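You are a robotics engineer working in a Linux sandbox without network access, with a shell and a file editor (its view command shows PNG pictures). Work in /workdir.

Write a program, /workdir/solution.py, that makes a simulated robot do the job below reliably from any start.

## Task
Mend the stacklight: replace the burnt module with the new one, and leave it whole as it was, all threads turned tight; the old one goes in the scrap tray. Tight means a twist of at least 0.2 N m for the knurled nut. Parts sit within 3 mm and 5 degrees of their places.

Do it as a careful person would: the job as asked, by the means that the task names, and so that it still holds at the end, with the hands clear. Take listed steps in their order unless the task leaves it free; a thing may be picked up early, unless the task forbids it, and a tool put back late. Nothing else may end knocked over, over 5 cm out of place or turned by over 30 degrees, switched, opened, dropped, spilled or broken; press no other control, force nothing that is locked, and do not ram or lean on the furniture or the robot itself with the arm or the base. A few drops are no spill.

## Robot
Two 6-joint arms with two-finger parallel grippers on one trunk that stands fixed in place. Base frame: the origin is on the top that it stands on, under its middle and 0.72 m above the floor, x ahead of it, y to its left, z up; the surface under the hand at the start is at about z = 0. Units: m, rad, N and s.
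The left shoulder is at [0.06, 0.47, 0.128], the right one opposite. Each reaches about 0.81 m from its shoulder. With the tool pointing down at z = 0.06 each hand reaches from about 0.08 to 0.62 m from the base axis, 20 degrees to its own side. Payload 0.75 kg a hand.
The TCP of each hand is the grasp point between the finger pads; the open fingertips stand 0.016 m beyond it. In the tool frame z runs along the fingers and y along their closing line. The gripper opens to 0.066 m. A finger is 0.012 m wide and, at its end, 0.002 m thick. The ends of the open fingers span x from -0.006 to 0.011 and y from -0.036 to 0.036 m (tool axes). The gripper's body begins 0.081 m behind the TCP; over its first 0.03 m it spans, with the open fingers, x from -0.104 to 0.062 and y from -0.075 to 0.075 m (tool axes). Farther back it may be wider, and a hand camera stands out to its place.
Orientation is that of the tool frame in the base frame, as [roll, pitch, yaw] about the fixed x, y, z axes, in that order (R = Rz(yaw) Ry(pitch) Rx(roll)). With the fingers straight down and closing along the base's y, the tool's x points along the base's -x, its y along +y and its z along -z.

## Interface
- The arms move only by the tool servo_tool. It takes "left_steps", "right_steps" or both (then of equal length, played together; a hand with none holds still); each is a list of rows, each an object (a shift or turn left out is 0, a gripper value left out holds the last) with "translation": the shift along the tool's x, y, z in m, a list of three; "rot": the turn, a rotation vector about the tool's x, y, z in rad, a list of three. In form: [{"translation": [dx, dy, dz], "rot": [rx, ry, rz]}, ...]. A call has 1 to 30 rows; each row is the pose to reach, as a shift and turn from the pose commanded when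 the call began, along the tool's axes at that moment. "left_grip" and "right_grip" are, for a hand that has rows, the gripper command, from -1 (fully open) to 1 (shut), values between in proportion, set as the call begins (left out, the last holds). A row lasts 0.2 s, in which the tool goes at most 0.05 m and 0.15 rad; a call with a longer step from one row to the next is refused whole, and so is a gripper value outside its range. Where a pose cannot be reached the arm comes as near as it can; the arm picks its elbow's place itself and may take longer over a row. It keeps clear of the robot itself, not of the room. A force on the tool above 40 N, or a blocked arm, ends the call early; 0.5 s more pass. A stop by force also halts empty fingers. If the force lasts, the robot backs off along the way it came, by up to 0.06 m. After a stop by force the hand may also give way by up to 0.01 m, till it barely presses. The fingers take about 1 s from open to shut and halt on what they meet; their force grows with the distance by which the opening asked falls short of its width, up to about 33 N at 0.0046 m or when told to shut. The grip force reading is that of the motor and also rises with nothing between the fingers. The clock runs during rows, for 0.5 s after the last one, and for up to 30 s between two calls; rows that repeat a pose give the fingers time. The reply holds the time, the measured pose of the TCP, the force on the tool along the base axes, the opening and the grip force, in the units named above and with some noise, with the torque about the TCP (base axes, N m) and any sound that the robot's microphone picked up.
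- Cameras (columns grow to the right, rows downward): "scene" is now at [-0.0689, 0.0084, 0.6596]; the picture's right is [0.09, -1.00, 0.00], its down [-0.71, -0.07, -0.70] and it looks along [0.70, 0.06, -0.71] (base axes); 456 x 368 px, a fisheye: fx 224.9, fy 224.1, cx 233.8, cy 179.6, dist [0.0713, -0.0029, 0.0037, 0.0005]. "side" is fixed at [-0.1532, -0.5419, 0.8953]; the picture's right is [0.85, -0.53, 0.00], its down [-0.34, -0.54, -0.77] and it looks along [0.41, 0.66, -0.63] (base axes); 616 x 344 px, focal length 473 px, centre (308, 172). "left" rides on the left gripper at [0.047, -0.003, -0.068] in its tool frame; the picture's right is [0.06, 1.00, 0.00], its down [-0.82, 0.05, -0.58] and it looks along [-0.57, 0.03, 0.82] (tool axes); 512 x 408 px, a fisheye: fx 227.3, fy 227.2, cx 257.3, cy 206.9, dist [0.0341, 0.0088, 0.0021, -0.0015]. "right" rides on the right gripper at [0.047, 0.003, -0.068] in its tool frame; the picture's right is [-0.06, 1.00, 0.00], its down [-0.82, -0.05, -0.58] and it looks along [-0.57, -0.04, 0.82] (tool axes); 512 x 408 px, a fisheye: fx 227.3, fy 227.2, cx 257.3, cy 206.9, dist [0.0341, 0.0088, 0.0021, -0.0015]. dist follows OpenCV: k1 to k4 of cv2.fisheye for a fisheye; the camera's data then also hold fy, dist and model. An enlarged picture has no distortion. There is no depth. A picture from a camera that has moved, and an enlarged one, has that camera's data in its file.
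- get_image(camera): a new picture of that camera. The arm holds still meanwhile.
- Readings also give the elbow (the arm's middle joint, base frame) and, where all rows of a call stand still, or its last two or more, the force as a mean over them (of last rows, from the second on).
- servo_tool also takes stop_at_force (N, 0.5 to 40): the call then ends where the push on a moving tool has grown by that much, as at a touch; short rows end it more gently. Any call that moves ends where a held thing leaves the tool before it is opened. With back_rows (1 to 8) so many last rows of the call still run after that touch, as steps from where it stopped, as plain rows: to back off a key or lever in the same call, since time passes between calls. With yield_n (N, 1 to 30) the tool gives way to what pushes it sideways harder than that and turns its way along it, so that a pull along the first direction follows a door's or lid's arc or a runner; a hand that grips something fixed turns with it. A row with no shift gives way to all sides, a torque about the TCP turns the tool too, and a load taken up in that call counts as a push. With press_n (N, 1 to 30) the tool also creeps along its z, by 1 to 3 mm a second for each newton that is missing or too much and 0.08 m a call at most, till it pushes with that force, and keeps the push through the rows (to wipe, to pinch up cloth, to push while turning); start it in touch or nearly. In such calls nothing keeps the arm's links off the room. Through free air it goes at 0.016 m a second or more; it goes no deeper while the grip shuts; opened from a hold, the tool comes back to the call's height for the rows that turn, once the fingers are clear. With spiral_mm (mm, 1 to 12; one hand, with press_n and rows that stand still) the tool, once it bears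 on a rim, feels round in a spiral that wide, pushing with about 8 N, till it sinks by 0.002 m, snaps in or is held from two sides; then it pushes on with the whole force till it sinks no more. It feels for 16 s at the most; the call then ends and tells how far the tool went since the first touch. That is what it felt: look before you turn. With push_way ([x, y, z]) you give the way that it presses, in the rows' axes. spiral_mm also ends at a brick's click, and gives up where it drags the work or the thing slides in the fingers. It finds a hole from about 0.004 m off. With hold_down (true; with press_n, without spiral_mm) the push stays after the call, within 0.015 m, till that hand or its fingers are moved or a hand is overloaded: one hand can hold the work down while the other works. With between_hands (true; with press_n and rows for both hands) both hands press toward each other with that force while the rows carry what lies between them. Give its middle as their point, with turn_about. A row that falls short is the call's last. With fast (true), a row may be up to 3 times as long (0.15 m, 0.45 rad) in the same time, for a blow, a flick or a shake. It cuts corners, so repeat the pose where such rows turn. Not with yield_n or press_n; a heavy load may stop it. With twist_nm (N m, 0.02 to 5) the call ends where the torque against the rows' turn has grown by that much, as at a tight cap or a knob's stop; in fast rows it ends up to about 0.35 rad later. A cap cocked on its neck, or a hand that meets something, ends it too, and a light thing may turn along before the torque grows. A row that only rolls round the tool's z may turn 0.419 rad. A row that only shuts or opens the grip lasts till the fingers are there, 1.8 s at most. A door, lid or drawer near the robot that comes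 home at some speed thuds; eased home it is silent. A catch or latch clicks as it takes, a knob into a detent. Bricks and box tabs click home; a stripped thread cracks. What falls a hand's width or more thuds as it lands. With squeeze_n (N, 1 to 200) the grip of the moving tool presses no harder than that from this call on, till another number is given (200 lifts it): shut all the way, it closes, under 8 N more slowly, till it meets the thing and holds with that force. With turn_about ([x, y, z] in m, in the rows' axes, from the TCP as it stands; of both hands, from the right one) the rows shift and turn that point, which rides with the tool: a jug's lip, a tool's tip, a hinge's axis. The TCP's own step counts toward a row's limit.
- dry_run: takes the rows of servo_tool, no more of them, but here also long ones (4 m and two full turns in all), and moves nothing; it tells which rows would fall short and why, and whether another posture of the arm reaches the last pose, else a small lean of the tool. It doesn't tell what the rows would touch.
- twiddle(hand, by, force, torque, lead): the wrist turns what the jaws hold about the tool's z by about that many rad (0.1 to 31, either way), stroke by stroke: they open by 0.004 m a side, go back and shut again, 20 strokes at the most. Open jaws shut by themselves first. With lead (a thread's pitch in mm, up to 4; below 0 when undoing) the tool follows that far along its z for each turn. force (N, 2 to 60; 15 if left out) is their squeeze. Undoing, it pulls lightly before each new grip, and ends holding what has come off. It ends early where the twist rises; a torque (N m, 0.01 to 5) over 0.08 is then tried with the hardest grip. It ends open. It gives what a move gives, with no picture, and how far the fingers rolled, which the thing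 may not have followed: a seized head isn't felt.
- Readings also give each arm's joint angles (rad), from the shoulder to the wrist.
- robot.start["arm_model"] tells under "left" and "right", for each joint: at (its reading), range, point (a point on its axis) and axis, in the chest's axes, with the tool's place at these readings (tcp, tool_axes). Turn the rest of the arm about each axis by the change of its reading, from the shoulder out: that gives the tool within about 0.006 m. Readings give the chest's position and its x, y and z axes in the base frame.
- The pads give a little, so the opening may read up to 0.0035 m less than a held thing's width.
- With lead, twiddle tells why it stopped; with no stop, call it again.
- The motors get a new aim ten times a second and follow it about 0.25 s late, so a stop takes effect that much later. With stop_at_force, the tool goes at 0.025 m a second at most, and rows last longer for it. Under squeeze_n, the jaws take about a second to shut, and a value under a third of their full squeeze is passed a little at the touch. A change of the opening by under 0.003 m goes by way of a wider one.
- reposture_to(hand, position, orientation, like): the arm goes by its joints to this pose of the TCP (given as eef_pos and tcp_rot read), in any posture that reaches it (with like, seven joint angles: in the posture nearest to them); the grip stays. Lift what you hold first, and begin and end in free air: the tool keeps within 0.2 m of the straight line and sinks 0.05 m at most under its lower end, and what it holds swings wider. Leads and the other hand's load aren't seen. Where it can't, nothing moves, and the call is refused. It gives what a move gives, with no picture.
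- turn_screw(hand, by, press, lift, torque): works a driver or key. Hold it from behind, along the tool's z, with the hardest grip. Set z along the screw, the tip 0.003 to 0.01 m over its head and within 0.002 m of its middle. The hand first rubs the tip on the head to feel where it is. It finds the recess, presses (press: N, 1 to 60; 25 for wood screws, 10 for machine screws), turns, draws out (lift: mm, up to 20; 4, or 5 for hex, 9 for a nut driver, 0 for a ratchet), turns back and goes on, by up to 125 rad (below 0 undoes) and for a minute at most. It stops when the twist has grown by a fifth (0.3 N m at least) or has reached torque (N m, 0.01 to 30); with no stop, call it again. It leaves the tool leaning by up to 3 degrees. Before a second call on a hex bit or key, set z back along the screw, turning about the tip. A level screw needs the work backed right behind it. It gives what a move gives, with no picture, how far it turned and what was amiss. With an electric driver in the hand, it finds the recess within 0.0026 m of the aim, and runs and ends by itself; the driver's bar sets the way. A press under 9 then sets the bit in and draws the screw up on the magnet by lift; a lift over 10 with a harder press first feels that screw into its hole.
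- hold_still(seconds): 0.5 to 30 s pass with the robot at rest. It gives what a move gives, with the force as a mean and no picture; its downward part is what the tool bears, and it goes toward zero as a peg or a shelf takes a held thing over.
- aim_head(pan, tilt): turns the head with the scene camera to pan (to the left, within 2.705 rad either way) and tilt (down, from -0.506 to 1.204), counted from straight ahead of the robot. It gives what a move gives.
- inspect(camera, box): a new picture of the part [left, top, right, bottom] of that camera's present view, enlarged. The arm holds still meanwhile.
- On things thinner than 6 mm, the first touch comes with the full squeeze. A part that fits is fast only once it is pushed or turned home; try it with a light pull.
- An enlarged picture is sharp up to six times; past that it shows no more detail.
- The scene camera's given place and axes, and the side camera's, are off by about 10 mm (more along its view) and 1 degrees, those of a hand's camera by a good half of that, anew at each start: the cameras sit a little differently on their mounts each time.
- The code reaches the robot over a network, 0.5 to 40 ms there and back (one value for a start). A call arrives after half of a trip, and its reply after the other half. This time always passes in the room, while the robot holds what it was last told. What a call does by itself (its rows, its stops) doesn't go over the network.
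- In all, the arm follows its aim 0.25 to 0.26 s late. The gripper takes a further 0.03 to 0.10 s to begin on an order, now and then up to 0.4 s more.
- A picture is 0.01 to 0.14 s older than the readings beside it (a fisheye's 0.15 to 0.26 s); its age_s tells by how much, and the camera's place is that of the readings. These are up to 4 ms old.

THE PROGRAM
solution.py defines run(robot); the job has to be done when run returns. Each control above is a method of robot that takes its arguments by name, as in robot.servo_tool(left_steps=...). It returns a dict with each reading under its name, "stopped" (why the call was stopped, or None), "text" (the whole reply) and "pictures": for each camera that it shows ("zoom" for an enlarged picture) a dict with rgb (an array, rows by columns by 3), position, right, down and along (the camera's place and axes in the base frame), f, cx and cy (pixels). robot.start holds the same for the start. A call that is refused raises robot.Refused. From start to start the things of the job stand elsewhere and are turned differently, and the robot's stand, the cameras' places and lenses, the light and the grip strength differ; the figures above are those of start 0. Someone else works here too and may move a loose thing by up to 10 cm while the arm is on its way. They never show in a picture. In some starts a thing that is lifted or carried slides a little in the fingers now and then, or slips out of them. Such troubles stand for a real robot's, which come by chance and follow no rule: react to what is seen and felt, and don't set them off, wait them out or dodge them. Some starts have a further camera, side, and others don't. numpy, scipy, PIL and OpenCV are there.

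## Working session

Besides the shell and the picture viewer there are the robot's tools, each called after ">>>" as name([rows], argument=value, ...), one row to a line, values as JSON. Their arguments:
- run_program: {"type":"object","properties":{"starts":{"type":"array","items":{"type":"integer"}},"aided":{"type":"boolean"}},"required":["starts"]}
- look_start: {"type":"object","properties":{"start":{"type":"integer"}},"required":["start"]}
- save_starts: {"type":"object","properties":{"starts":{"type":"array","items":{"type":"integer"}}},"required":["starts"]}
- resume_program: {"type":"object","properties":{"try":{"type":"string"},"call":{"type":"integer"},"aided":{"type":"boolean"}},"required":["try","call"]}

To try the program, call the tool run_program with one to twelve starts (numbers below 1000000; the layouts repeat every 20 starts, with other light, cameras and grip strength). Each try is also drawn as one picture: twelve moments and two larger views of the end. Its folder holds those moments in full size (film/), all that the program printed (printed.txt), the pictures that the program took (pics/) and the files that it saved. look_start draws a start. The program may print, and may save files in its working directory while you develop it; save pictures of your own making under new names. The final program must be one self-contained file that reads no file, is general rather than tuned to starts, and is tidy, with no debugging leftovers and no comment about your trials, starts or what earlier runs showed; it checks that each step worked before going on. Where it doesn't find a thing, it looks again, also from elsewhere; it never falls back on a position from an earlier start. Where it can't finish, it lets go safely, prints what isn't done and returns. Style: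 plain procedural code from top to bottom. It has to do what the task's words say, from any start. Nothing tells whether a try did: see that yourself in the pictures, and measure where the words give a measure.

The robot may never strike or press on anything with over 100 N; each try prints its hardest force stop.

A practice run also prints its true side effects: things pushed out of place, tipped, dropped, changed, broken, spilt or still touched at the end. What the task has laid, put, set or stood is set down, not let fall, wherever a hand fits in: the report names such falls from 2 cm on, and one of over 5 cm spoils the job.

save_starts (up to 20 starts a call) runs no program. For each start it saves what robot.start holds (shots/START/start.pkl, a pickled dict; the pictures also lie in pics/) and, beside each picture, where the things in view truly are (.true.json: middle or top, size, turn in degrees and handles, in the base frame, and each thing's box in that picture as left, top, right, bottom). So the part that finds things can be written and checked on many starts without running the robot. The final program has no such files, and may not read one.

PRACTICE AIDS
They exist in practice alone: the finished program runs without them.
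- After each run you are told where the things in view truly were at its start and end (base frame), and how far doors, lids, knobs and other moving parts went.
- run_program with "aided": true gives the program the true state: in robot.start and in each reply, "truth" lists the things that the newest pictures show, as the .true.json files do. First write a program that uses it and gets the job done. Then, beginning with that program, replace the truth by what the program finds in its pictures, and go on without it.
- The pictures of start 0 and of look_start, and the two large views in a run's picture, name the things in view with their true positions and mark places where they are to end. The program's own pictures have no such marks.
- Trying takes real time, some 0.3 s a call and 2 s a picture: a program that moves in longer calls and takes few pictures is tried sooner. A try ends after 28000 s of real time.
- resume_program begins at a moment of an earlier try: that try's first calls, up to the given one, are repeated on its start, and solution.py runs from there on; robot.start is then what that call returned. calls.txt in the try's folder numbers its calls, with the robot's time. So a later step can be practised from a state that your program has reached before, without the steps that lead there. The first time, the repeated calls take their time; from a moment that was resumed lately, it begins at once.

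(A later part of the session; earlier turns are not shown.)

```bash
cd /workdir && sed -n 420,830p src.py
```

```text
    white = top_view(picture, colour_masks(picture)["white"], 0) * (GRID[..., 0] > 0.25)
    white = cv2.morphologyEx((white > 0.5).astype(np.uint8), cv2.MORPH_OPEN, np.ones((5, 5), np.uint8))
    labels = cv2.connectedComponents(white)[1]
    white = np.isin(labels, labels[-12:]) & (labels > 0)
    front = np.where(white.any(0), GRID[white.argmax(0), 0, 0], 1.0)
    front = -maximum_filter(-front, 15)
    return np.array([[x + 0.73 * z, y, z] for x, y in zip(front[::6], GRID[0, ::6, 1])
                     for z in np.arange(0, 0.28, 0.027)])


def room_outboard(picture, arm):
    """How far the mat reaches beyond an arm's shoulder, where a wall may stand."""
    out = np.arange(0, 0.4, 0.005)
    lines = [[[x, arm.shoulder[1] + np.sign(arm.shoulder[1]) * y, 0] for y in out] for x in np.arange(0.15, 0.7, 0.01)]
    mat = sample(colour_masks(picture)["mat"], pixels(picture, np.array(lines))).mean(0)
    return max([NEAREST_WALL, *out[mat > 0.15]])


def hide_stacklight(picture, foot, mask):
    """A mask without what the stacklight covers."""
    column = np.vstack([foot + (RADIUS + 0.006) * circle(16) + z * UP for z in (0.0, 0.23)])
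    return cv2.fillConvexPoly(mask.copy(), cv2.convexHull(np.round(pixels(picture, column)).astype(np.int32)), 0)


def spot_part(job, picture, part):
    """The likeliest places of a loose part, best first."""
    masks = colour_masks(picture)
    own = top_view(picture, hide_stacklight(picture, job.foot, masks[part.colour]), 0.75 * part.height)
    mat = top_view(picture, masks["mat"], 0.75 * part.height)
    ground = np.maximum(mat, top_view(picture, masks["blue"], 0.75 * part.height))
    own, alike = (maximum_filter(own, 5) * (1 - ground), 0.7 * (1 - ground)) if part.name == "nut" else (own, own)
    inner, outer = part.radius + 0.008, part.radius + 0.02
    score = mean_around(own - 0.5 * mat, 0, part.radius) - mean_around(alike, inner, outer)
    score[mean_around(ground, inner, outer) < 0.15] = 0
    for other in job.parts.values():
        if other is not part and other.place in ("bench", "tray"):
            score[apart(GRID, other.pose[0]) < other.radius + 0.005] *= 0.3
    distance = apart(GRID, part.pose[0])
    score *= np.exp(-(distance / 0.45) ** 2) * (distance < (0.3 if part.name == "nut" else 0.6))
    places = []
    while len(places) < 3:
        place, value = best_cell(score)
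        if value < 0.12:
            break
        places.append(place + part.height * UP)
        score[apart(GRID, place) < 0.045] = 0
    return places


# ---------------------------------------------------------------- the arms' reach and their room

def describe_arm(start, hand):
    model = start["arm_model"][hand]
    shoulder, elbow, wrist, tcp = (np.array(p) for p in (*(model["point"][i] for i in (1, 3, 5)), model["tcp"]))
    position, axes = read_pose(start, hand)
    camera = as_picture(start["pictures"][hand])
    return Record(name=hand, shoulder=shoulder + start["chest position"], upper=np.linalg.norm(elbow - shoulder),
                  fore=np.linalg.norm(wrist - elbow), length=np.linalg.norm(tcp - wrist),
                  bend_limit=model["range"][5][1] - 0.04, roll_limit=model["range"][6][1] - 0.25,
                  home=(shoulder * [1, 1, 0] + [0.24, 0, 0.33], facing(0, 0)), aim=(position, axes), camera=camera,
                  mount=((camera.position - position) @ axes, axes.T @ camera.axes), camera_error=None, held=None,
                  outboard=NEAREST_WALL)


def posture(arm, pose):
    """The wrist's place, the elbow's place and the wrist's roll for a tool pose, or None where it is out of reach."""
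    position, axes = pose
    wrist = position - arm.length * axes[:, 2]
    line = wrist - arm.shoulder
    stretch = np.linalg.norm(line)
    if stretch > arm.upper + arm.fore - 0.012 or apart(wrist, arm.shoulder) < 0.13:
        return None
    along = (stretch ** 2 + arm.upper ** 2 - arm.fore ** 2) / (2 * stretch)
    rise = unit(np.cross(line, np.cross(UP, line)))
    elbow = arm.shoulder + along * line / stretch + np.sqrt(arm.upper ** 2 - along ** 2) * rise
    if max(abs(elbow[1]) + 0.075, abs(wrist[1]) + 0.11) > abs(arm.shoulder[1]) + arm.outboard:
        return None
    forearm = unit(wrist - elbow)
    hinge = unit(np.cross(forearm, axes[:, 2]))
    roll = np.arctan2(-hinge @ axes[:, 0], hinge @ axes[:, 1])
    if not 0.4 < np.arccos(forearm @ axes[:, 2]) < arm.bend_limit or abs(roll) > arm.roll_limit:
        return None
    return Record(wrist=wrist, elbow=elbow, roll=roll)


def tall_things(job):
    """Points on all that an arm could run into: the stacklight as it now stands, the leaflets and the robot's trunk."""
    top = max(part.top for part in job.parts.values() if part.place == "stack" and part.radius == RADIUS)
    points = [job.foot + RADIUS * circle(14) + z * UP for z in np.arange(top, 0.03, -0.015)]
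    rod = 0.013 if job.parts["nut"].place == "stack" else 0.003
    points += [job.foot + rod * circle(6) + z * UP for z in np.arange(0.221, top - 0.01, -0.01)]
    points += [0.03 * circle(10) + z * UP for z in np.arange(0, 0.6, 0.03)]
    for arm in job.arms.values():
        points += [arm.shoulder * [1, 1, 0] + 0.09 * circle(20) + z * UP for z in (0.03, 0.08, 0.13)]
    return np.vstack(points + [job.leaflet])


def room(arm, pose, things):
    """How far the hand, its load and the forearm stay from the nearest of these points; -1 out of reach."""
    joints = posture(arm, pose)
    if joints is None:
        return -1.0
    position, axes = pose
    local = (things - position) @ axes
    local = local[np.linalg.norm(local, axis=1) < 0.3]
    gaps = [0.1]
    if len(local):
        folded = np.c_[local[:, 0], abs(local[:, 1]), local[:, 2]][:, None]
        outside = np.maximum(np.maximum(HAND_BOXES[:, ::2] - folded, folded - HAND_BOXES[:, 1::2]), 0)
        gaps.append(np.linalg.norm(outside, axis=2).min())
    if len(local) and arm.held is not None:
        centre, part_axes = arm.held.in_hand
        inside = (local - centre) @ part_axes
        above = np.maximum(np.maximum(inside[:, 2], -arm.held.height - inside[:, 2]), 0)
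        gaps.append(np.hypot(np.maximum(np.hypot(inside[:, 0], inside[:, 1]) - arm.held.radius, 0), above).min())
    line = joints.elbow - joints.wrist
    share = np.clip((things - joints.wrist) @ line / (line @ line), -0.05, 1)
    gaps.append(np.linalg.norm(things - joints.wrist - share[:, None] * line, axis=1).min() - FOREARM_RADIUS)
    return min(gaps)


def plan_route(job, arm, goal, start=None):
    """The corners of a short way from start, or the arm's pose, to goal that keeps clear of things, or None."""
    things = tall_things(job)
    start = start or arm.aim
    margin = min(0.022, 0.8 * max(room(arm, goal, things), 0.004), 0.8 * max(room(arm, start, things), 0.004))
    halfway = (start[0] + goal[0]) / 2
    inward = unit((arm.shoulder - halfway) * [1, 1, 0])
    routes = []
    for first in (0, 0.06, 0.12, 0.18, 0.23):
        for last in (0, 0.06, 0.12, 0.18, 0.23):
            a, b = (start[0] + first * UP, start[1]), (goal[0] + last * UP, goal[1])
            routes.append([start, a, b, goal])
            for pull, lean in ((0, 0), (0, 0.3), (0.08, 0), (0.16, 0), (-0.08, 0.3)):
                for height in ((a[0][2] + b[0][2]) / 2, max(a[0][2], b[0][2])):
                    middle = (halfway * [1, 1, 0] + height * UP + pull * inward, facing(heading(-inward), lean))
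                    routes.append([start, a, middle, b, goal])
    routes.sort(key=lambda route: sum(0.03 + np.linalg.norm(a[0] - b[0]) for a, b in zip(route, route[1:])))
    overstretched, known = posture(arm, start) is None, {}

    def is_allowed(pose):
        gap = room(arm, pose, things)
        return gap >= margin or (gap < 0 and overstretched and np.linalg.norm(pose[0] - start[0]) < 0.05)

    def is_clear(a, b):
        key = b"".join(array.tobytes() for array in (*a, *b))
        if key not in known:
            count = steps_between(a, b, 0.015, 0.1)
            known[key] = all(is_allowed(pose) for pose in between(a, b, np.arange(count, 0, -1) / count))
        return known[key]

    for route in routes:
        legs = [(a, b) for a, b in zip(route, route[1:]) if np.linalg.norm(a[0] - b[0]) + abs(a[1] - b[1]).sum() > 0]
        if all(is_clear(a, b) for a, b in legs):
            return [b for _, b in legs]
    return None


# ---------------------------------------------------------------- moving

def read_pose(reading, hand):
    return np.array(reading[hand + "_eef_pos"]), Rotation.from_euler("xyz", reading[hand + "_tcp_rot"]).as_matrix()


def tool_pose(job, arm):
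    return read_pose(job.reading, arm.name)


def grip_width(job, arm):
    return job.reading[arm.name + "_grip_width"]


def upthrust(job, arm):
    """The upward force on the tool, with the joints' friction in it."""
    return job.reading[arm.name + "_force"][2]


def as_rows(arm, poses):
    position, axes = arm.aim
    return {arm.name + "_steps": [{"translation": ((p - position) @ axes).tolist(),
                                   "rot": turn_vector(axes.T @ a).tolist()} for p, a in poses]}


def can_visit(job, arm, stops):
    """Whether the robot finds that the arm can come down on each of these poses in turn, with some play all round."""
    poses = [arm.aim]
    for position, axes in stops:
        over = above((position, axes), 0.065)
        route = plan_route(job, arm, over, poses[-1])
        if route is None:
            return False
        poses += route + [(position + 0.018 * way, axes) for way in circle(4)] + [over]
    with suppress(job.robot.Refused):
        return "fall short" not in job.robot.dry_run(**as_rows(arm, poses))["text"]
    return False


def play(job, arm, poses, **options):
    """Sends the arm through these poses, one a row. False where the robot stopped short."""
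    for first in range(0, len(poses), 30):
        batch = poses[first:first + 30]
        job.reading = job.robot.servo_tool(**as_rows(arm, batch), **options)
        arm.aim = tool_pose(job, arm) if job.reading["stopped"] else batch[-1]
        if arm.held is not None and grip_width(job, arm) < 2 * arm.held.radius - 0.008:
            raise Setback(f"the {arm.held.name} left the fingers")
        if job.reading["stopped"]:
            return False
    return True


def glide(job, arm, corners, speed=0.04):
    """Moves through poses in straight lines, easing in and out of each."""
    poses, start = [], arm.aim
    for corner in corners:
        count = steps_between(start, corner, speed / 1.5, 0.09)
        shares = np.arange(1, count + 1) / count
        poses += between(start, corner, shares ** 2 * (3 - 2 * shares))
        start = corner
    if not play(job, arm, poses):
        raise Setback(f"the {arm.name} arm was stopped on its way")


def shift(job, arm, change, speed=0.02):
    glide(job, arm, [(arm.aim[0] + change, arm.aim[1])], speed)


def close_in(job, arm, goal):
    """A short move to a pose, which makes up for how far the tool now trails its aim."""
    position, axes = tool_pose(job, arm)
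    glide(job, arm, [(arm.aim[0] + goal[0] - position, goal[1] @ axes.T @ arm.aim[1])], 0.02)


def travel(job, arm, goal):
    """Takes a hand to a pose in free air, after the other one has made way."""
    for other in job.arms.values():
        if other is not arm and np.linalg.norm(other.aim[0] - other.home[0]) > 0.05:
            follow_route(job, other, other.home)
    follow_route(job, arm, goal)


def clear_the_view(job):
    for arm in job.arms.values():
        follow_route(job, arm, arm.home)


def follow_route(job, arm, goal):
    route = plan_route(job, arm, goal)
    if route is None:
        raise Setback(f"the {arm.name} arm has no clear way")
    glide(job, arm, route)


def set_fingers(job, arm, width, lift=0.0):
    """Opens the fingers to a width, or shuts them with 0."""
    if width > 0:
        arm.held = None
    command = float(np.clip(1 - width / 0.033, -1, 1))
    play(job, arm, [(arm.aim[0] + lift * UP, arm.aim[1])], **{arm.name + "_grip": command})


def slack(arm):
    """About how far the aim can run ahead of the tool before the joints' friction gives way."""
    return 0.002 + 0.011 * apart(arm.aim[0], arm.shoulder)


def lower(job, arm, point, goal, axis, step=0.003, steer=0.8):
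    """Lowers a point of the tool frame along axis to goal in short steps, steering it on to that line.

    Gives how far the aim has run ahead where something bears the hand first, and 0 where the point got there.
    """
    lead, friction = 0.0, max(upthrust(job, arm), 3.0)
    position, axes = tool_pose(job, arm)
    for _ in range(80):
        off = position + axes @ point - goal
        height = off @ axis
        if height < 0.0006:
            return 0.0
        drop = min(step, max(height, 0.001))
        sideways = np.clip(steer * (height * axis - off), -0.003, 0.003)
        if not play(job, arm, [(arm.aim[0] - drop * axis + sideways, arm.aim[1])]):
            return 1e-4
        position, axes = tool_pose(job, arm)
        sunk = height - (position + axes @ point - goal) @ axis
        lead = max(lead + drop - sunk, 1e-4)
        push = upthrust(job, arm) - friction
        if push > TOUCH or lead > 3 * slack(arm):
            return lead
        if push < TOUCH / 3 and sunk > 0.7 * drop:
            lead = 0.0
    raise Setback(f"the {arm.name} hand does not come down")


# ---------------------------------------------------------------- looking

def survey(job):
    """A picture of the bench from the head, set right by where the hand found the stacklight."""
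    picture = as_picture(job.robot.inspect(camera="scene", box=job.scene_box)["pictures"]["zoom"])
    picture.position += job.scene_error
    return picture


def hand_picture(job, arm, points=None):
    """The hand camera's whole picture, or an enlarged one of these points, once the arm has come to rest."""
    job.reading = job.robot.hold_still(seconds=0.6)
    if points is None:
        picture = as_picture(job.robot.get_image(camera=arm.name)["pictures"][arm.name])
    else:
        position, axes = tool_pose(job, arm)
        arm.camera.position, arm.camera.axes = position + axes @ arm.mount[0], axes @ arm.mount[1]
        where = pixels(arm.camera, points + (0 if arm.camera_error is None else axes @ arm.camera_error))
        half = np.clip(np.ptp(where, axis=0).max() / 2 + 6, 45, 135)
        size = np.array(arm.camera.rgb.shape[1::-1])
        middle = np.clip((where.min(0) + where.max(0)) / 2, half, size - half)
        box = [int(edge) for edge in (*(middle - half), *(middle + half))]
        picture = as_picture(job.robot.inspect(camera=arm.name, box=box)["pictures"]["zoom"])
    axes = picture.axes @ arm.mount[1].T
    picture.tool = (picture.position - axes @ arm.mount[0], axes)
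    if arm.camera_error is not None:
        picture.position -= axes @ arm.camera_error
    return picture


def calibrate_camera(job, arm):
    """Learns how far the hand's camera sits off its given place from where it shows the open fingertips."""
    if arm.camera_error is not None:
        return
    points, tangents = finger_outline()
    for roll in (0, 0.4, -0.8, 0):
        if roll:
            glide(job, arm, [(arm.aim[0], arm.aim[1] @ turn(roll * UP))])
        position, axes = tool_pose(job, arm)
        picture = hand_picture(job, arm, position + (points * [2, 1.15, 1]) @ axes.T)
        (centre, _), support = fit_outline(picture, lambda eye: (points, tangents), [picture.tool], (0.026,) * 3, 1e-4)
        if support > 0.7:
            arm.camera_error = (centre - picture.tool[0]) @ picture.tool[1]
            return
    raise GiveUp(f"the {arm.name} camera does not show its fingertips")


def has_its_colour(picture, part, pose):
    """Whether the top face in this pose can be that part's, going by the quarter of it that has the least glare."""
    face, hub = (np.log(8.0 + sample(picture.rgb, pixels(picture, pose[0] + points @ pose[1].T))).reshape(-1, 3)
                 for points in (np.multiply.outer(radii, circle(24)) for radii in ([0.012, 0.017, 0.022], [0.007])))
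    red, green, blue = np.median(face[np.argsort(face[:, 2])[:len(face) // 4]], axis=0)
    if np.hypot(red - green, green - blue) > 0.28:
        low, high = HUES.get(part.colour, (0, 0))
        return low < np.degrees(np.arctan2(green - blue, red - green)) < high
    if part.colour == "dark":
        return np.median(face[:, 1]) - np.median(hub[:, 1]) < 0.17
    return part.colour == "grey" or green > 5.5


def is_brass(picture, point):
    """Whether a picture mostly shows the colour or the glint of brass around a point."""
    patch = np.multiply.outer([0.004, 0.006, 0.008], circle(24)) @ swing(UP, unit(picture.position - point)).T
    red, green, blue = np.log(8.0 + sample(picture.rgb, pixels(picture, point + patch))).T
    return np.mean(((red - blue > 0.4) | (green > 5)) & (green - blue < 1.15)) > 0.6


def fit_part(picture, part, guesses, span, tilt):
    if part.name == "nut" and abs(guesses[0][1][2, 2]) > 0.5:
        spins = [turn(spin * UP) for spin in np.radians([0, 7.5, 15, 22.5])]
        guesses = [(centre, axes @ spin) for centre, axes in guesses for spin in spins]
    return fit_outline(picture, lambda eye: part_outline(part, eye), guesses, (span[0], span[0], span[1]), tilt)


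def fit_loose(picture, part, standing, span):
    """Fits a part on the bench in whichever way it has come to rest: standing, on its head or on its side."""
    foot, upright = standing[0] - part.height * UP, standing[1]
    fits = [fit_part(picture, part, [standing], span, 0.03)]
    if part.name == "nut":
        on_head = fit_part(picture, part, [(foot, upright @ turn([np.pi, 0, 0]))], span, 0.08)
        fits = [on_head] if on_head[1] > 0.8 else fits + [on_head]
    if max(support for _, support in fits) < 0.85:
        yaws = np.radians(np.arange(0, 360 if part.name == "nut" else 180, 15))
        for tilt in np.radians([90, 71] if part.name == "nut" else [90]):
            lying = [upright @ turn(yaw * UP) @ turn([0, tilt, 0]) for yaw in yaws]
            guesses = [(foot + part.radius * UP + part.height / 2 * axes[:, 2], axes) for axes in lying]
            fits.append(fit_part(against_mat(picture, 0.25), part, guesses, span, 0.08))
    pose, support = max(fits, key=lambda fit: fit[1])
    return pose, support if part.name != "nut" or is_brass(picture, body_middle(part, pose)) else 0.0


def look_at(job, arm, part, guesses, span, tilt, loose=False):
    """Measures a part's pose with the hand's camera, within span (level, up) of a guess. None where it isn't there."""
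    centre, axes = guesses[0]
    rim = [centre + ((part.radius + span[0]) * circle(12) - below * UP) @ axes.T + rise * UP
           for rise in (-span[1], span[1]) for below in (0, part.height)]
    picture = hand_picture(job, arm, np.vstack(rim))
    pose, support = fit_loose(picture, part, guesses[0], span) if loose else fit_part(picture, part, guesses, span, tilt)
    has_face = part.name != "nut" and arm.held is None and is_standing(pose)
    if support < 0.6 or (has_face and not has_its_colour(picture, part, pose)):
        return None
    position, axes = picture.tool
    part.in_hand = ((pose[0] - position) @ axes, axes.T @ pose[1])
    return pose


def look_in_hand(job, arm):
    """Measures anew how the held part sits between the fingers, where it may have slid or swivelled."""
    part = arm.held
    position, axes = tool_pose(job, arm)
    centre, part_axes = part.in_hand
    for span, swivels in (((0.004, 0.005), [0]), ((0.009, 0.012), [0, -0.2, 0.2, -0.4, 0.4, -0.6, 0.6])):
        guesses = [(position + axes @ (pad_point(part) + swivel @ (centre * [1, 0, 1] - pad_point(part))),
                    axes @ swivel @ part_axes) for swivel in (turn([0, angle, 0]) for angle in swivels)]
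        if look_at(job, arm, part, guesses, span, 0.03 if len(swivels) == 1 else 0.1):
            return
    raise Setback(f"the {part.name} does not show properly in the hand")
```

```bash
cd /workdir && sed -n 830,1240p src.py
```

```text
def measure_upright(job, arm):
    """The rod's direction, from the stacklight's flange to its nut. None where the flange doesn't show."""
    below = PARTS["nut"]["top"] - FLANGE[1]
    flange, column = [(FLANGE[0], below)], [(RADIUS + 0.001, below)]
    picture = against_mat(hand_picture(job, arm, on_rod(job, FLANGE[1]) + (FLANGE[0] + 0.03) * circle(12)), 0)
    upright = job.upright
    for span in (0.03, 0.005):
        (centre, axes), support = fit_outline(picture, lambda eye: ring_outline(flange, column, eye),
                                              [(job.nut_home, upright)], (span, span, 0.002), 1e-3)
        upright = swing(UP, unit(job.nut_home - centre + below * axes[:, 2]))
    return upright if support > 0.6 else None


def measure_rod(job, span, tilt):
    """Measures where the nut sits on the cover and which way the rod runs, backing away where they don't show."""
    arm, nut = job.worker, job.parts["nut"]
    nut_on_cover = Record(**{**vars(nut), "rings": nut.rings + [(RADIUS, nut.height)], "radius": RADIUS})
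    for _ in range(4):
        pose = look_at(job, arm, nut_on_cover, [(job.nut_home, job.upright)], span, tilt)
        if pose is not None:
            job.nut_home = pose[0]
            upright = measure_upright(job, arm)
            if upright is not None:
                job.upright = upright
                return
        shift(job, arm, arm.aim[1] @ [0.012, 0, -0.008])
    raise GiveUp("the hand's camera does not show the stacklight")


def on_rod(job, height):
    """The point of the rod at that height above the bench."""
    return job.nut_home + (height - PARTS["nut"]["top"]) * job.upright[:, 2]


def height_on_rod(job, point):
    return PARTS["nut"]["top"] + (point - job.nut_home) @ job.upright[:, 2]


def over_stack(job):
    """The working hand's pose for looking down on the stacklight."""
    return on_rod(job, 0.256), job.work


def look_on_stack(job, part):
    """Measures the topmost part of the stacklight. Gives how far it is above its seat, or None where it isn't there."""
    for rise in (0, 0.012):
        travel(job, job.worker, above(over_stack(job), rise))
        pose = look_at(job, job.worker, part, [(on_rod(job, part.top + 0.003), job.upright)], (0.005, 0.007), 0.003)
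        if pose is not None and height_on_rod(job, pose[0]) > part.top - 0.007:
            part.pose = pose
            return height_on_rod(job, pose[0]) - part.top
    return None


def choose_worker(job):
    """The arm, heading and least lean with which a hand can work all along the rod."""
    others = tall_things(job)
    others = others[apart(others, job.foot) > 0.04]
    for lean in np.radians([0, 15, 20, 25, 30, 35]):
        for arm in sorted(job.arms.values(), key=lambda arm: apart(arm.shoulder, job.foot)):
            yaw = np.radians(30) * np.round(heading(job.foot - arm.shoulder) / np.radians(30))
            tests = [(job.foot + z * UP, facing(yaw + spin, lean))
                     for z, spin in ((0.28, 0), (0.13, 0), (0.235, -0.9), (0.235, 0.9))]
            if all(room(arm, pose, others) > 0.01 for pose in tests):
                return arm, yaw, lean
    raise GiveUp("the stacklight is out of reach")


def measure_stacklight(job, arm, yaw, lean):
    """Makes this arm the working one, and measures the rod's place and direction with its camera."""
    job.worker, job.lean, job.work, job.upright = arm, lean, facing(yaw, lean), np.eye(3)
    job.nut_home = job.foot + PARTS["nut"]["top"] * UP
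    travel(job, arm, (on_rod(job, 0.275), job.work))
    calibrate_camera(job, arm)
    for span, tilt, height in (((0.05, 0.015), 0.05, 0.256), ((0.012, 0.008), 0.003, 0.245), ((0.006,) * 2, 0.003, 0)):
        measure_rod(job, span, tilt)
        job.work = job.upright @ facing(yaw, lean)
        if height:
            close_in(job, arm, (on_rod(job, height), job.work))
    job.foot = job.nut_home * [1, 1, 0]


def find_stacklight(job):
    """Finds the stacklight from the head, then measures it with the hand that is to work on it."""
    for arm in job.arms.values():
        glide(job, arm, [(arm.home[0] * [1, 1, 0] + arm.aim[0][2] * UP, arm.home[1]), arm.home])
    for pan in (0.1, 0.6, -0.5):
        job.robot.aim_head(pan=pan, tilt=1.0)
        picture = as_picture(job.robot.get_image(camera="scene")["pictures"]["scene"])
        job.foot = spot_stacklight(picture)
        if job.foot is not None:
            break
    else:
        raise GiveUp("the stacklight is nowhere to be seen")
    job.leaflet = leaflet_points(picture)
    for arm in job.arms.values():
        arm.outboard = room_outboard(picture, arm)
    job.robot.aim_head(pan=float(0.6 * heading(job.foot)), tilt=1.05)
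    rows, columns = picture.rgb.shape[:2]
    job.scene_box = [columns // 2 - 150, rows // 2 - 150, columns // 2 + 150, rows // 2 + 150]
    seen_at = spot_stacklight(survey(job))
    seen_at = job.foot if seen_at is None else seen_at

    measure_stacklight(job, *choose_worker(job))
    arm, yaw, lean = choose_worker(job)
    if arm is not job.worker or lean != job.lean:
        measure_stacklight(job, arm, yaw, lean)
    job.scene_error = job.foot - seen_at
    job.leaflet += job.scene_error
    for part in job.parts.values():
        part.pose, part.grasp = (job.foot, np.eye(3)), (arm, lean)


def vantage_pictures(job):
    """Pictures of the bench: from the head, again with the arms aside, then from the empty working hand."""
    yield survey(job)
    clear_the_view(job)
    yield survey(job)
    arm = job.worker
    for spin in (0, 0.8, -0.8):
        pose = (on_rod(job, 0.27), turn(spin * UP) @ job.work)
        if arm.held is None and posture(arm, pose):
            travel(job, arm, pose)
            yield hand_picture(job, arm)
    clear_the_view(job)
    yield survey(job)


# ---------------------------------------------------------------- gripping and setting down

def pad_point(part):
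    """The point of the tool frame that lies on a gripped part's axis. The nut's axis is the wrist's own."""
    return np.array([0.0 if part.name == "nut" else 0.002, 0.0, TIP - part.depth / 2])


def grip_pose(part, pose, axes):
    """The tool pose with these axes at which the fingertips reach the part's grip depth below its top."""
    centre, upright = pose[0], pose[1][:, 2]
    lowest = min(axes @ (np.array([x, 0, TIP]) - pad_point(part)) @ upright for x in TIP_X)
    return centre - (part.depth + lowest) * upright - axes @ pad_point(part), axes


def foot_in_hand(part):
    """The middle of a held part's underside, in the tool frame."""
    centre, axes = part.in_hand
    return centre - part.height * axes[:, 2]


def grip_depth(part):
    """How far the fingertips reach below a held part's top."""
    centre, axes = part.in_hand
    return max((centre - [x, 0, TIP]) @ axes[:, 2] for x in TIP_X)


def holding_pose(part, foot, upright, axes):
    """The tool pose near these axes that has the held part stand along upright with its underside at foot."""
    axes = swing(axes @ part.in_hand[1][:, 2], upright) @ axes
    return foot - axes @ foot_in_hand(part), axes


def reach_around(job, arm, part, axes, tilt):
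    """From above a part, brings the open fingers down on both sides of it."""
    close_in(job, arm, above(grip_pose(part, part.pose, axes), part.depth + 0.009))
    pose = look_at(job, arm, part, [part.pose], (0.01, 0.005), tilt)
    if pose is None:
        raise Setback(f"the {part.name} is no longer under the hand")
    part.pose = pose
    goal = grip_pose(part, pose, axes)[0] + axes @ pad_point(part)
    if lower(job, arm, pad_point(part), goal, pose[1][:, 2], 0.004):
        position, now = tool_pose(job, arm)
        if (position + now @ pad_point(part) - goal)[2] > 0.003:
            raise Setback(f"the fingers met something on the way to the {part.name}")


def take_hold(job, arm, part):
    """Shuts the fingers on the part between them."""
    position, axes = tool_pose(job, arm)
    part.in_hand = ((part.pose[0] - position) @ axes * [1, 0, 1], axes.T @ part.pose[1])
    set_fingers(job, arm, 0)
    if not -0.006 < grip_width(job, arm) - 2 * part.radius < 0.003:
        raise Setback(f"the fingers did not close on the {part.name}")
    arm.held, part.doubtful = part, False


def let_go(job, arm, lead, height):
    """Opens the fingers, takes the push off the arm and rises."""
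    set_fingers(job, arm, OPENING, lead)
    shift(job, arm, height * UP)


def put_down(job, arm):
    """Lowers the hand straight down until what it holds bears on something, and lets go."""
    position = tool_pose(job, arm)[0]
    let_go(job, arm, lower(job, arm, np.zeros(3), position * [1, 1, 0], UP, 0.005, 0.3), 0.07)


def bench_upright(job, arm, place):
    """The true upright as this arm reads it over a place: its reading error turns with it about the shoulder."""
    if arm is not job.worker:
        return UP
    return turn((heading(place - arm.shoulder) - heading(job.foot - arm.shoulder)) * UP) @ job.upright[:, 2]


def room_over(job, grasp, place):
    """The room that a grasp (an arm and its hand's lean) has when it comes down on a place of the bench."""
    arm, lean = grasp
    axes, things = facing(heading(place - arm.shoulder), lean), tall_things(job)
    return min(room(arm, (place + z * UP, axes), things) for z in (0.025, 0.12))


def set_down_pose(job, arm, part, place, margin):
    """A tool pose that stands the held part on place and keeps that far from things, or None."""
    things = tall_things(job)
    for spin in (0, 0.5, -0.5, 1.0, -1.0, 1.6, -1.6, 2.2, -2.2, 2.7, -2.7):
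        axes = facing(heading(place - arm.shoulder) + spin, part.lean)
        pose = holding_pose(part, place, bench_upright(job, arm, place), axes)
        if min(room(arm, above(pose, z), things) for z in (0, 0.04, 0.08)) > margin:
            return pose
    return None


def stand_on(job, arm, part, place, pose):
    """From above place, lowers the held part until it stands there, and lets go."""
    with suppress(Setback):
        look_in_hand(job, arm)
    upright = bench_upright(job, arm, place)
    pose = holding_pose(part, place, upright, pose[1])
    close_in(job, arm, above(pose, 0.018))
    lead = lower(job, arm, foot_in_hand(part), place - 0.02 * UP, upright, steer=0.3)
    position, axes = tool_pose(job, arm)
    foot = position + axes @ foot_in_hand(part)
    if not lead or foot[2] > place[2] + 0.014:
        shift(job, arm, 0.06 * UP)
        raise Setback(f"the {part.name} did not come to stand where it should")
    part.place, part.pose, part.gripped = "bench", (foot + part.height * upright, swing(UP, upright)), axes
    let_go(job, arm, lead, 0.07)


def free_places(job, arm, part, picture):
    """Free patches of the mat, best first: near the stacklight, and off the middle unless the other arm is to come."""
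    free = (top_view(picture, colour_masks(picture)["mat"], 0) > 0.5).astype(np.uint8)
    space = CELL * cv2.distanceTransform(cv2.medianBlur(free, 3), cv2.DIST_L2, 5)
    for other in job.parts.values():
        if other.place == "bench":
            space = np.minimum(space, apart(GRID, other.pose[0]) - other.radius)
    farther = np.maximum(apart(GRID, arm.shoulder), apart(GRID, part.grasp[0].shoulder))
    cost = apart(GRID, job.foot) + 0.6 * farther + 2 * np.maximum(farther - 0.48, 0) - 1.5 * np.minimum(space, 0.075)
    cost[(space < 0.048) | (apart(GRID, job.foot) < 0.11) | (GRID[..., 0] < 0.1) | (farther > 0.62)] = np.inf
    while np.isfinite(cost.min()):
        place, _ = best_cell(-cost)
        cost[apart(GRID, place) < 0.018] = np.inf
        yield place


def park(job, arm, part):
    """Sets the held part down on a free patch of the mat, where the grasp that it needs next can take it."""
    for margin in (0.03, 0.03, 0.015):
        for place in free_places(job, arm, part, survey(job)):
            pose = room_over(job, part.grasp, place) > margin and set_down_pose(job, arm, part, place, margin)
            if pose and plan_route(job, arm, above(pose, 0.06)) is not None:
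                travel(job, arm, above(pose, 0.06))
                stand_on(job, arm, part, place, pose)
                return
        clear_the_view(job)
    raise GiveUp(f"there is no free place for the {part.name}")


def find_tray(job):
    for picture in vantage_pictures(job):
        tray = spot_tray(picture)
        if tray is not None:
            return tray
    raise GiveUp("the scrap tray is nowhere to be seen")


def scrap(job, arm, part):
    """Sets the held part down in the tray, or parks it for another grasp where this one has no room there."""
    tray = find_tray(job)
    grasps = [(other, lean) for other in job.arms.values() for lean in np.radians([0, 15, 25])]
    part.grasp = max(grasps, key=lambda grasp: min(room_over(job, grasp, tray), 0.035) - 0.01 * grasp[1])
    best = room_over(job, part.grasp, tray)
    if best < 0.008:
        raise GiveUp("the scrap tray is out of reach")
    pose = set_down_pose(job, arm, part, tray, min(0.02, 0.6 * best))
    if pose is None:
        park(job, arm, part)
        return
    travel(job, arm, above(pose, 0.075))
    picture = survey(job)
    if top_view(picture, colour_masks(picture)["mat"], 0.02)[apart(GRID, tray) < 0.045].mean() > 0.03:
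        clear_the_view(job)
        raise Setback("the scrap tray has been moved")
    stand_on(job, arm, part, tray, pose)
    clear_the_view(job)
    if apart(find_tray(job), part.pose[0]) < 0.035:
        part.place = "tray"


def plan_pick(job, part, picture):
    """The arm and tool axes for picking a part off the bench, and their lean; best first."""
    things = tall_things(job)
    centre = part.pose[0]
    clutter = 1 - top_view(picture, colour_masks(picture)["mat"], 0)
    shadow = unit((centre - picture.position) * [1, 1, 0]) * 0.3 * part.height
    clutter[apart(GRID, centre + shadow) < part.radius + 0.012] = 0
    clutter = mean_around(clutter, 0, 0.012)
    options = []
    for arm in job.arms.values():
        outward = heading(centre - arm.shoulder)
        for lean in {part.grasp[1], *np.radians([0, 15, -15, 25, -25, 35, -35])}:
            direct = arm is part.grasp[0] and lean == part.grasp[1]
            for spin in np.radians(np.arange(-150, 151, 15)):
                axes = swing(UP, bench_upright(job, arm, centre)) @ facing(outward + spin, lean)
                pose = grip_pose(part, part.pose, axes)
                gap = min(room(arm, above(pose, z), things) for z in (0, 0.035, 0.07))
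                if gap < 0.006:
                    continue
                tips = [centre + side * (OPENING / 2 + 0.008) * axes[:, 1] for side in (-1, 1)]
                cells = np.round((np.array(tips) - GRID[0, 0])[:, :2] / CELL).astype(int)
                crowd = clutter[tuple(np.clip(cells, 0, np.array(clutter.shape) - 1).T)].max()
                twist = abs(spin) if part.gripped is None else np.linalg.norm(turn_vector(axes @ part.gripped.T))
                cost = (0 if direct else 1 + 0.3 * (arm is not part.grasp[0]) + abs(lean)) + 0.15 * twist
                options.append((cost + 0.8 * crowd + 90 * max(0.028 - gap, 0), arm, axes, lean))
    return [option[1:] for option in sorted(options, key=lambda option: option[0])]


def hover_over(job, part, picture):
    """Brings a hand above where a part is thought to stand and measures it. Gives that arm and its axes, or None."""
    for span in ((0.03, 0.012), (0.012, 0.01)):
        for arm, axes, lean in plan_pick(job, part, picture)[:12]:
            pose = above(grip_pose(part, part.pose, axes), part.depth + 0.05)
            if plan_route(job, arm, pose) is not None:
                break
        else:
            return None
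        guess = (part.pose[0], swing(UP, bench_upright(job, arm, part.pose[0])))
        travel(job, arm, pose)
        calibrate_camera(job, arm)
        found = look_at(job, arm, part, [guess], span, 0.03, loose=True)
        if found is None:
            return None
        part.pose, part.lean = found, lean
        grip = grip_pose(part, found, axes)
        if not is_standing(found) or min(room(arm, above(grip, z), tall_things(job)) for z in (0, 0.03)) > 0.015:
            break
    return arm, axes


def find_on_bench(job, part):
    """Looks for a loose part until a hand hovers over it. Gives that arm and its axes, or None."""
    last_seen = part.pose
    for picture in vantage_pictures(job):
        part.pose = last_seen
        places = spot_part(job, picture, part)
        if part.place != "unknown" and not any(apart(place, last_seen[0]) < 0.025 for place in places[:1]):
            places.insert(0, last_seen[0])
        part.place = "unknown"
        for place in places:
            part.pose = (place, np.eye(3))
            hover = hover_over(job, part, picture)
            if hover:
                return hover
    part.pose = last_seen
    return None


def pick_up(job, part):
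    """Lifts a part off the bench, unless it turns out to have fallen over or to sit on the stacklight."""
    hover = find_on_bench(job, part)
    if hover is None:
        check_seat(job, part)
        if part.place == "unknown":
            raise GiveUp(f"the {part.name} is nowhere to be found within reach")
    elif is_standing(part.pose):
        arm, axes = hover
        reach_around(job, arm, part, axes, 0.03)
        take_hold(job, arm, part)
        part.place = "hand"
        shift(job, arm, 0.06 * UP)
    else:
        part.place = "fallen"


# ---------------------------------------------------------------- standing a fallen part up

def body_middle(part, pose):
    """The middle of a part's widest body."""
    return pose[0] - part.bodies[0][1] / 2 * pose[1][:, 2]


def resting_height(part, pose):
    return part.radius if abs(pose[1][2, 2]) < 0.5 else part.bodies[0][1] / 2


def rest_on_bench(job, arm, part):
    """Slides a fallen part's measured pose along the camera's sight to about the height at which it must rest."""
    position, axes = tool_pose(job, arm)
    middle = body_middle(part, part.pose)
    sight = middle - position - axes @ arm.mount[0]
    excess = middle[2] - resting_height(part, part.pose)
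    part.pose = (part.pose[0] - (excess - np.clip(excess, -0.003, 0.003)) * sight / sight[2], part.pose[1])


def pinch_pose(part, pose, axes):
    """The tool pose with these axes that has a fallen part's widest body between the fingertips."""
    below = min(0.011, resting_height(part, pose) - 0.002) - np.ptp(TIP_X) / 2 * abs(axes[2, 0])
    return body_middle(part, pose) - axes @ [np.mean(TIP_X), 0, TIP + below / axes[2, 2]], axes


def low_things(picture, part):
```

```bash
cd /workdir && sed -n 1240,1650p src.py
```

```text
def low_things(picture, part):
    """Points on whatever is not bare mat around a part, taken to be as high as the tray."""
    clutter = cv2.medianBlur((top_view(picture, colour_masks(picture)["mat"], 0.01) < 0.5).astype(np.uint8), 5)
    distance = apart(GRID, part.pose[0])
    points = GRID[::4, ::4][((clutter > 0) & (distance > 1.6 * part.radius + 0.025) & (distance < 0.22))[::4, ::4]]
    return np.vstack([points + 0.015 * UP, points + 0.035 * UP])


def pinches(job, part, pose, lean, things):
    """The ways to pinch a fallen part with the wrist leaning over its top face, best first: (arm, yaw, tool pose)."""
    top = pose[1][:, 2]
    yaws = [heading(top)] if part.name == "nut" else [heading(top), heading(-top)]
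    options = []
    for arm in job.arms.values():
        for yaw in np.radians(np.arange(0, 360, 30)) if top[2] < -0.5 else yaws:
            for roll in (0, np.pi):
                grip = pinch_pose(part, pose, facing(yaw + np.pi, lean) @ turn(roll * UP))
                gap = min(room(arm, above(grip, z), things) for z in (0, 0.04, 0.08))
                if gap > 0.008:
                    cost = apart(pose[0], arm.shoulder) + 0.03 * abs(posture(arm, grip).roll) - 10 * min(gap, 0.025)
                    options.append((cost, arm, yaw, grip))
    return [option[1:] for option in sorted(options, key=lambda option: option[0])]


def plan_landing(job, part, pinch, lean, picture, things):
    """A free place and a tool pose over it that has turned the pinched part by twice the lean towards standing.

    Where the part will not stand yet, it is laid so that it can be turned further. None where there is no such place.
    """
    arm, yaw, (position, axes) = pinch
    middle = body_middle(part, part.pose)
    tipping = turn(2 * lean * np.cross(level(yaw), UP))
    for place in free_places(job, arm, part, picture):
        for spin in np.radians([0, 30, -30, 60, -60, 90, -90, 120, -120, 150, -150, 180]):
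            change, landing = turn(spin * UP) @ tipping, place + 0.013 * UP
            pose = (landing + change @ (position - middle), change @ axes)
            left = (landing + change @ (part.pose[0] - middle), change @ part.pose[1])
            if (min(room(arm, above(pose, z), things) for z in (0, 0.04, 0.08)) > 0.015
                    and (is_standing(left) or pinches(job, part, left, TIPPING_LEAN, things))):
                return place, pose
    return None


def move_fallen(job, part, pinch, place, landing):
    """Pinches a fallen part, carries it to its landing pose and lets go."""
    arm, _, (_, axes) = pinch
    travel(job, arm, above(pinch[2], 0.065))
    calibrate_camera(job, arm)
    for span in ((0.016, 0.008), (0.006, 0.005)):
        pose = look_at(job, arm, part, [part.pose], span, 0.08)
        if pose is None:
            raise Setback(f"the {part.name} is no longer under the hand")
        part.pose = pose
        rest_on_bench(job, arm, part)
        grip = pinch_pose(part, part.pose, axes)
        close_in(job, arm, above(grip, part.radius + 0.017))
    if part.name == "nut":
        set_fingers(job, arm, 0.048)
    if lower(job, arm, np.zeros(3), grip[0], UP, 0.004) and (tool_pose(job, arm)[0] - grip[0])[2] > 0.007:
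        raise Setback(f"the fingers met something on the way to the {part.name}")
    take_hold(job, arm, part)
    shift(job, arm, 0.08 * UP)
    travel(job, arm, above(landing, 0.06))
    close_in(job, arm, above(landing, 0.03))
    put_down(job, arm)
    part.place, part.pose, part.gripped = "tipped", (place + part.height * UP, np.eye(3)), None


def tip_over(job, part):
    """Gives a fallen part a quarter turn towards standing, or first moves it to where there is room for that."""
    clear_the_view(job)
    picture = survey(job)
    part.pose = above(part.pose, resting_height(part, part.pose) - body_middle(part, part.pose)[2])
    things = np.vstack([tall_things(job), low_things(picture, part)])
    for lean, obstacles in ((TIPPING_LEAN, things), (0, tall_things(job))):
        for pinch in pinches(job, part, part.pose, lean, obstacles)[:6]:
            landing = plan_landing(job, part, pinch, lean, picture, things)
            if landing and plan_route(job, pinch[0], above(pinch[2], 0.065)) is not None:
                move_fallen(job, part, pinch, *landing)
                return
    raise GiveUp(f"the {part.name} has fallen over where no hand can turn it")


# ---------------------------------------------------------------- work on the stacklight

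def reach_on_stack(job, part):
    """Puts the working hand's open fingers around the topmost part of the stacklight."""
    if look_on_stack(job, part) is None:
        raise Setback(f"the {part.name} does not show on top of the stacklight")
    reach_around(job, job.worker, part, job.work, 0.003)


def held_foot(job, part):
    """Where the middle of the held part's underside is."""
    position, axes = tool_pose(job, job.worker)
    return position + axes @ foot_in_hand(part)


def draw_off(job, part):
    """Draws the held part up off the rod."""
    part.place, part.lean = "rod", job.lean
    shift(job, job.worker, on_rod(job, ROD_TOP + 0.025) - held_foot(job, part), 0.015)
    part.place = "hand"
    look_in_hand(job, job.worker)


def take_off(job, part):
    reach_on_stack(job, part)
    take_hold(job, job.worker, part)
    look_in_hand(job, job.worker)
    if not part.depth - 0.004 < grip_depth(part) < part.height - 0.0012:
        raise Setback(f"the fingers hold the {part.name} too high or too low")
    job.seats.setdefault(part.top, part.pose[0] - part.height * job.upright[:, 2])
    draw_off(job, part)


def feel_down(job):
    """Presses lightly down the rod and feels round until the held part slips past what it has caught on.

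    The robot moves the aim along by itself here, and leaves it a little below the tool.
    """
    arm = job.worker
    if play(job, arm, [arm.aim] * 3, press_n=6, spiral_mm=4, push_way=(-job.upright[:, 2] @ arm.aim[1]).tolist()):
        arm.aim = (tool_pose(job, arm)[0] - slack(arm) * job.upright[:, 2], arm.aim[1])


def enter_rod(job, part):
    """Lowers the held part until the rod's end is well inside its hole."""
    arm, upright = job.worker, job.upright[:, 2]
    travel(job, arm, holding_pose(part, on_rod(job, ROD_TOP + 0.025), upright, job.work))
    look_in_hand(job, arm)
    close_in(job, arm, holding_pose(part, on_rod(job, ROD_TOP + 0.011), upright, job.work))
    part.place = "rod"
    if lower(job, arm, foot_in_hand(part), on_rod(job, ROD_TOP - 0.007), upright, 0.002):
        feel_down(job)
    if height_on_rod(job, held_foot(job, part)) > ROD_TOP - 0.004:
        raise Setback(f"the {part.name} does not go on to the rod")


def thread_on(job, part):
    """Slides the held part down the rod until it rests on the one below, or on the thread, and lets go."""
    arm, upright = job.worker, job.upright[:, 2]
    seat = on_rod(job, THREAD_START) if part.name == "nut" else job.seats[part.top]
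    enter_rod(job, part)
    way = seat + 0.012 * upright - held_foot(job, part)
    if way[2] < -0.005:
        play(job, arm, between(arm.aim, (arm.aim[0] + way, arm.aim[1]), np.linspace(0, 1, 9)[1:]), stop_at_force=15)
    lead = lower(job, arm, foot_in_hand(part), seat - 0.008 * upright, upright, 0.002, 0.0)
    if (held_foot(job, part) - seat) @ upright > 0.0035:
        feel_down(job)
        lead = slack(arm)
    if (held_foot(job, part) - seat) @ upright > 0.0055:
        raise Setback(f"the {part.name} sticks on the rod")
    part.place = "stack"
    let_go(job, arm, lead, over_stack(job)[0][2] - tool_pose(job, arm)[0][2] + 0.003)
    check_seat(job, part)


def check_seat(job, part):
    """Looks whether a part sits on the stacklight, and takes it off again where it hangs too high."""
    gap = look_on_stack(job, part)
    part.place = "unknown" if gap is None else "stack"
    if gap is not None and gap > 0.0045 and part.name != "nut":
        take_off(job, part)


def stroke_span(job):
    """From which angle to which the working hand can turn about the rod, anticlockwise from its working pose."""
    others = tall_things(job)
    others = others[apart(others, job.foot) > 0.04]
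    nut, limits = job.parts["nut"], []
    for way in (-0.1, 0.1):
        angle = 0.0
        while abs(angle) < 3:
            axes = turn((angle + way) * job.upright[:, 2]) @ job.work
            pose = grip_pose(nut, (on_rod(job, nut.top + 0.011), job.upright), axes)
            if room(job.worker, pose, others) < 0.015 or room(job.worker, above(pose, -0.011), others) < 0.015:
                break
            angle += way
        limits.append(angle)
    return limits


def spin_hand(job, angle, follow=False, step=None, **options):
    """Turns the working hand anticlockwise about the rod, following the thread if asked. False where it was stopped."""
    arm, nut = job.worker, job.parts["nut"]
    position, axes = arm.aim
    axis = job.upright[:, 2] if job.lean else -axes[:, 2]
    count = max(int(np.ceil(abs(angle) / min(step or 1, 0.14 if job.lean else 0.4))), 1)
    poses = []
    for turned in angle * np.arange(1, count + 1) / count:
        new = turn(turned * axis) @ axes
        poses.append((position + (axes - new) @ pad_point(nut) + follow * turned * PITCH / (2 * np.pi) * axis, new))
    return play(job, arm, poses, **options)


def hand_angle(job, span):
    """How far the working hand stands turned anticlockwise from its working pose."""
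    closing, home = job.worker.aim[1][:, 1], job.work[:, 1]
    angle = np.arctan2(np.cross(home, closing) @ job.upright[:, 2], home @ closing)
    middle = np.mean(span)
    return middle + (angle - middle + np.pi) % (2 * np.pi) - np.pi


def regrip_nut(job, span, angle):
    """Lets go of the nut, turns the hand to that angle, centres it on the nut and grips again."""
    arm, nut = job.worker, job.parts["nut"]
    set_fingers(job, arm, 0.046 if job.lean else 0.038)
    spin_hand(job, angle - hand_angle(job, span))
    pose = look_at(job, arm, nut, [(nut.pose[0], job.upright)], (0.005, 0.004), 0.003)
    if pose is None:
        raise Setback("the nut does not show between the fingers")
    nut.pose = pose
    position, axes = tool_pose(job, arm)
    off = grip_pose(nut, pose, axes)[0] - position
    if np.linalg.norm(off) > 0.0012:
        shift(job, arm, 0.8 * off)
    take_hold(job, arm, nut)


def nut_comes_off(job):
    """Tries the gripped nut with a light pull."""
    arm, upright = job.worker, job.upright[:, 2]
    before, pulled = tool_pose(job, arm)[0], 0.0
    while pulled < 0.005 + slack(arm) and upthrust(job, arm) > -16:
        shift(job, arm, 0.0025 * upright)
        pulled += 0.0025
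        if (tool_pose(job, arm)[0] - before) @ upright > 0.0035:
            return True
    shift(job, arm, -pulled * upright)
    return False


def unscrew(job):
    """Undoes the nut stroke by stroke and lifts it off."""
    nut, span = job.parts["nut"], stroke_span(job)
    reach_on_stack(job, nut)
    while job.undone < 14 * 2 * np.pi:
        regrip_nut(job, span, span[0])
        spin_hand(job, span[1] - span[0], follow=True)
        job.undone += span[1] - span[0]
        if job.undone > 5.5 * 2 * np.pi and nut_comes_off(job):
            job.undone = 5.5 * 2 * np.pi
            draw_off(job, nut)
            spin_hand(job, -hand_angle(job, span))
            return
    raise GiveUp("the nut does not come off")


def wrist_twist(job):
    """The torque that the wrist gives clockwise about the fingers."""
    return float(-np.array(job.reading[job.worker.name + "_torque"]) @ tool_pose(job, job.worker)[1][:, 2])


def tightening_stroke(job, span, friction, twists):
    """Turns the gripped nut clockwise through the span, in small steps once it resists. True when it is tight."""
    angle = FINE_TURN
    while hand_angle(job, span) > span[0] + FINE_TURN:
        stop = dict(twist_nm=0.1) if angle > FINE_TURN else {}
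        whole = spin_hand(job, -angle, follow=True, step=0.15, **stop)
        twists.append(wrist_twist(job) - friction)
        if twists[-1] > TIGHT or sum(twist > FIRM for twist in twists) >= 10:
            return True
        angle = min(2.0, hand_angle(job, span) - span[0]) if whole and twists[-1] < 0.07 else FINE_TURN
    return False


def screw_tight(job):
    """Runs the nut down stroke by stroke and turns it tight. Takes it off again where it binds before it is home."""
    arm, nut, span = job.worker, job.parts["nut"], stroke_span(job)
    reach_on_stack(job, nut)
    idle, twists = [], []
    for _ in range(4):
        spin_hand(job, -FINE_TURN)
        idle.append(wrist_twist(job))
    for _ in range(int(16 * 2 * np.pi / (span[1] - span[0]))):
        regrip_nut(job, span, span[1])
        if tightening_stroke(job, span, np.median(idle), twists):
            break
    else:
        raise GiveUp("the nut does not come tight")
    set_fingers(job, arm, 0.046)
    spin_hand(job, -hand_angle(job, span))
    let_go(job, arm, 0, 0.04)
    gap = look_on_stack(job, nut)
    if gap is None:
        raise Setback("the nut does not show on top of the stacklight")
    if gap > 0.003:
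        unscrew(job)
    else:
        nut.place = "tight"


# ---------------------------------------------------------------- the job

def holder(job, part):
    """The arm that truly has this part between its fingers, or None."""
    for arm in job.arms.values():
        if arm.held is part and grip_width(job, arm) > 2 * part.radius - 0.008:
            return arm
    return None


def free_hands(job):
    """Opens both hands and raises them clear of the stacklight and the bench."""
    for arm in job.arms.values():
        if grip_width(job, arm) < OPENING - 0.004:
            set_fingers(job, arm, OPENING)
        height = over_stack(job)[0][2] if apart(arm.aim[0], job.foot) < 0.03 else 0.09
        if arm.aim[0][2] < height:
            shift(job, arm, (height - arm.aim[0][2]) * UP)


def regain_footing(job, part):
    """After a setback: gets the part in work firmly in hand and off the rod, or lets go and finds out where it is."""
    arm = holder(job, part)
    if arm and part.place == "rod":
        draw_off(job, part)
    if arm and part.place == "hand":
        part.doubtful = True
        if apart(arm.aim[0], job.foot) > 0.03 and arm.aim[0][2] < 0.07:
            shift(job, arm, 0.05 * UP)
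        return
    if arm and part.place == "fallen":
        put_down(job, arm)
    lost_at = next((arm.aim[0] for arm in job.arms.values() if arm.held is part), part.pose[0])
    free_hands(job)
    part.pose, part.place = (lost_at * [1, 1, 0] + part.height * UP, np.eye(3)), "unknown"
    if apart(lost_at, job.foot) < 0.05:
        check_seat(job, part)


def next_move(job, part, goal):
    """Does the one thing that brings a part nearer to its goal."""
    arm = holder(job, part)
    if part.place == "stack" and goal == "tight":
        screw_tight(job)
    elif part.place == "stack" and part.name == "nut":
        unscrew(job)
    elif part.place == "stack":
        take_off(job, part)
    elif part.place == "fallen":
        tip_over(job, part)
    elif arm is None:
        pick_up(job, part)
    elif goal == "tray":
        scrap(job, arm, part)
    elif goal != "bench" and arm is job.worker and part.lean == job.lean and not part.doubtful:
        thread_on(job, part)
    else:
        park(job, arm, part)


def bring(job, part, goal):
    """Takes a part from wherever it is to the goal: "bench", "tray", "stack" or, for the nut, "tight"."""
    trouble = None
    for _ in range(30):
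        try:
            if trouble:
                regain_footing(job, part)
                trouble = None
            if part.place == goal:
                return
            next_move(job, part, goal)
        except (Setback, job.robot.Refused) as setback:
            print(f"Setback: {setback}.")
            trouble = setback
    raise GiveUp(str(trouble or f"the {part.name} does not get to its place"))


def withdraw(job):
    """Sets down what a hand still holds, on a free place if there is one, and takes the hands away."""
    for part in job.parts.values():
        arm = holder(job, part)
        if arm and part.place == "hand":
            with suppress(GiveUp, Setback):
                park(job, arm, part)
        if holder(job, part) and part.place != "stack":
            with suppress(Setback):
                put_down(job, arm)
    with suppress(Setback):
        free_hands(job)
        clear_the_view(job)


def run(robot):
    parts = {name: Record(name=name, place="unknown" if name == "new module" else "stack", pose=None, in_hand=None,
                          gripped=None, grasp=None, lean=0.0, doubtful=False, **shape)
             for name, shape in PARTS.items()}
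    job = Record(robot=robot, reading=robot.start, parts=parts, seats={}, undone=0.0, scene_error=np.zeros(3),
                 arms={hand: describe_arm(robot.start, hand) for hand in HANDS})
    steps = [(name, "bench") for name in ("nut", "cover", "buzzer", "red module")] + [("burnt module", "tray")]
    steps += [(name, "stack") for name in ("new module", "red module", "buzzer", "cover")] + [("nut", "tight")]
    try:
        find_stacklight(job)
    except (GiveUp, Setback, robot.Refused) as trouble:
        print(f"Stopped: {trouble}. Nothing of the job is done.")
        return
    try:
        while steps:
            bring(job, parts[steps[0][0]], steps[0][1])
            steps.pop(0)
        print("The stacklight is mended.")
    except GiveUp as trouble:
        print(f"Stopped: {trouble}. Not done: {'; '.join(TO_DO[goal].format(name) for name, goal in steps)}.")
    withdraw(job)
```

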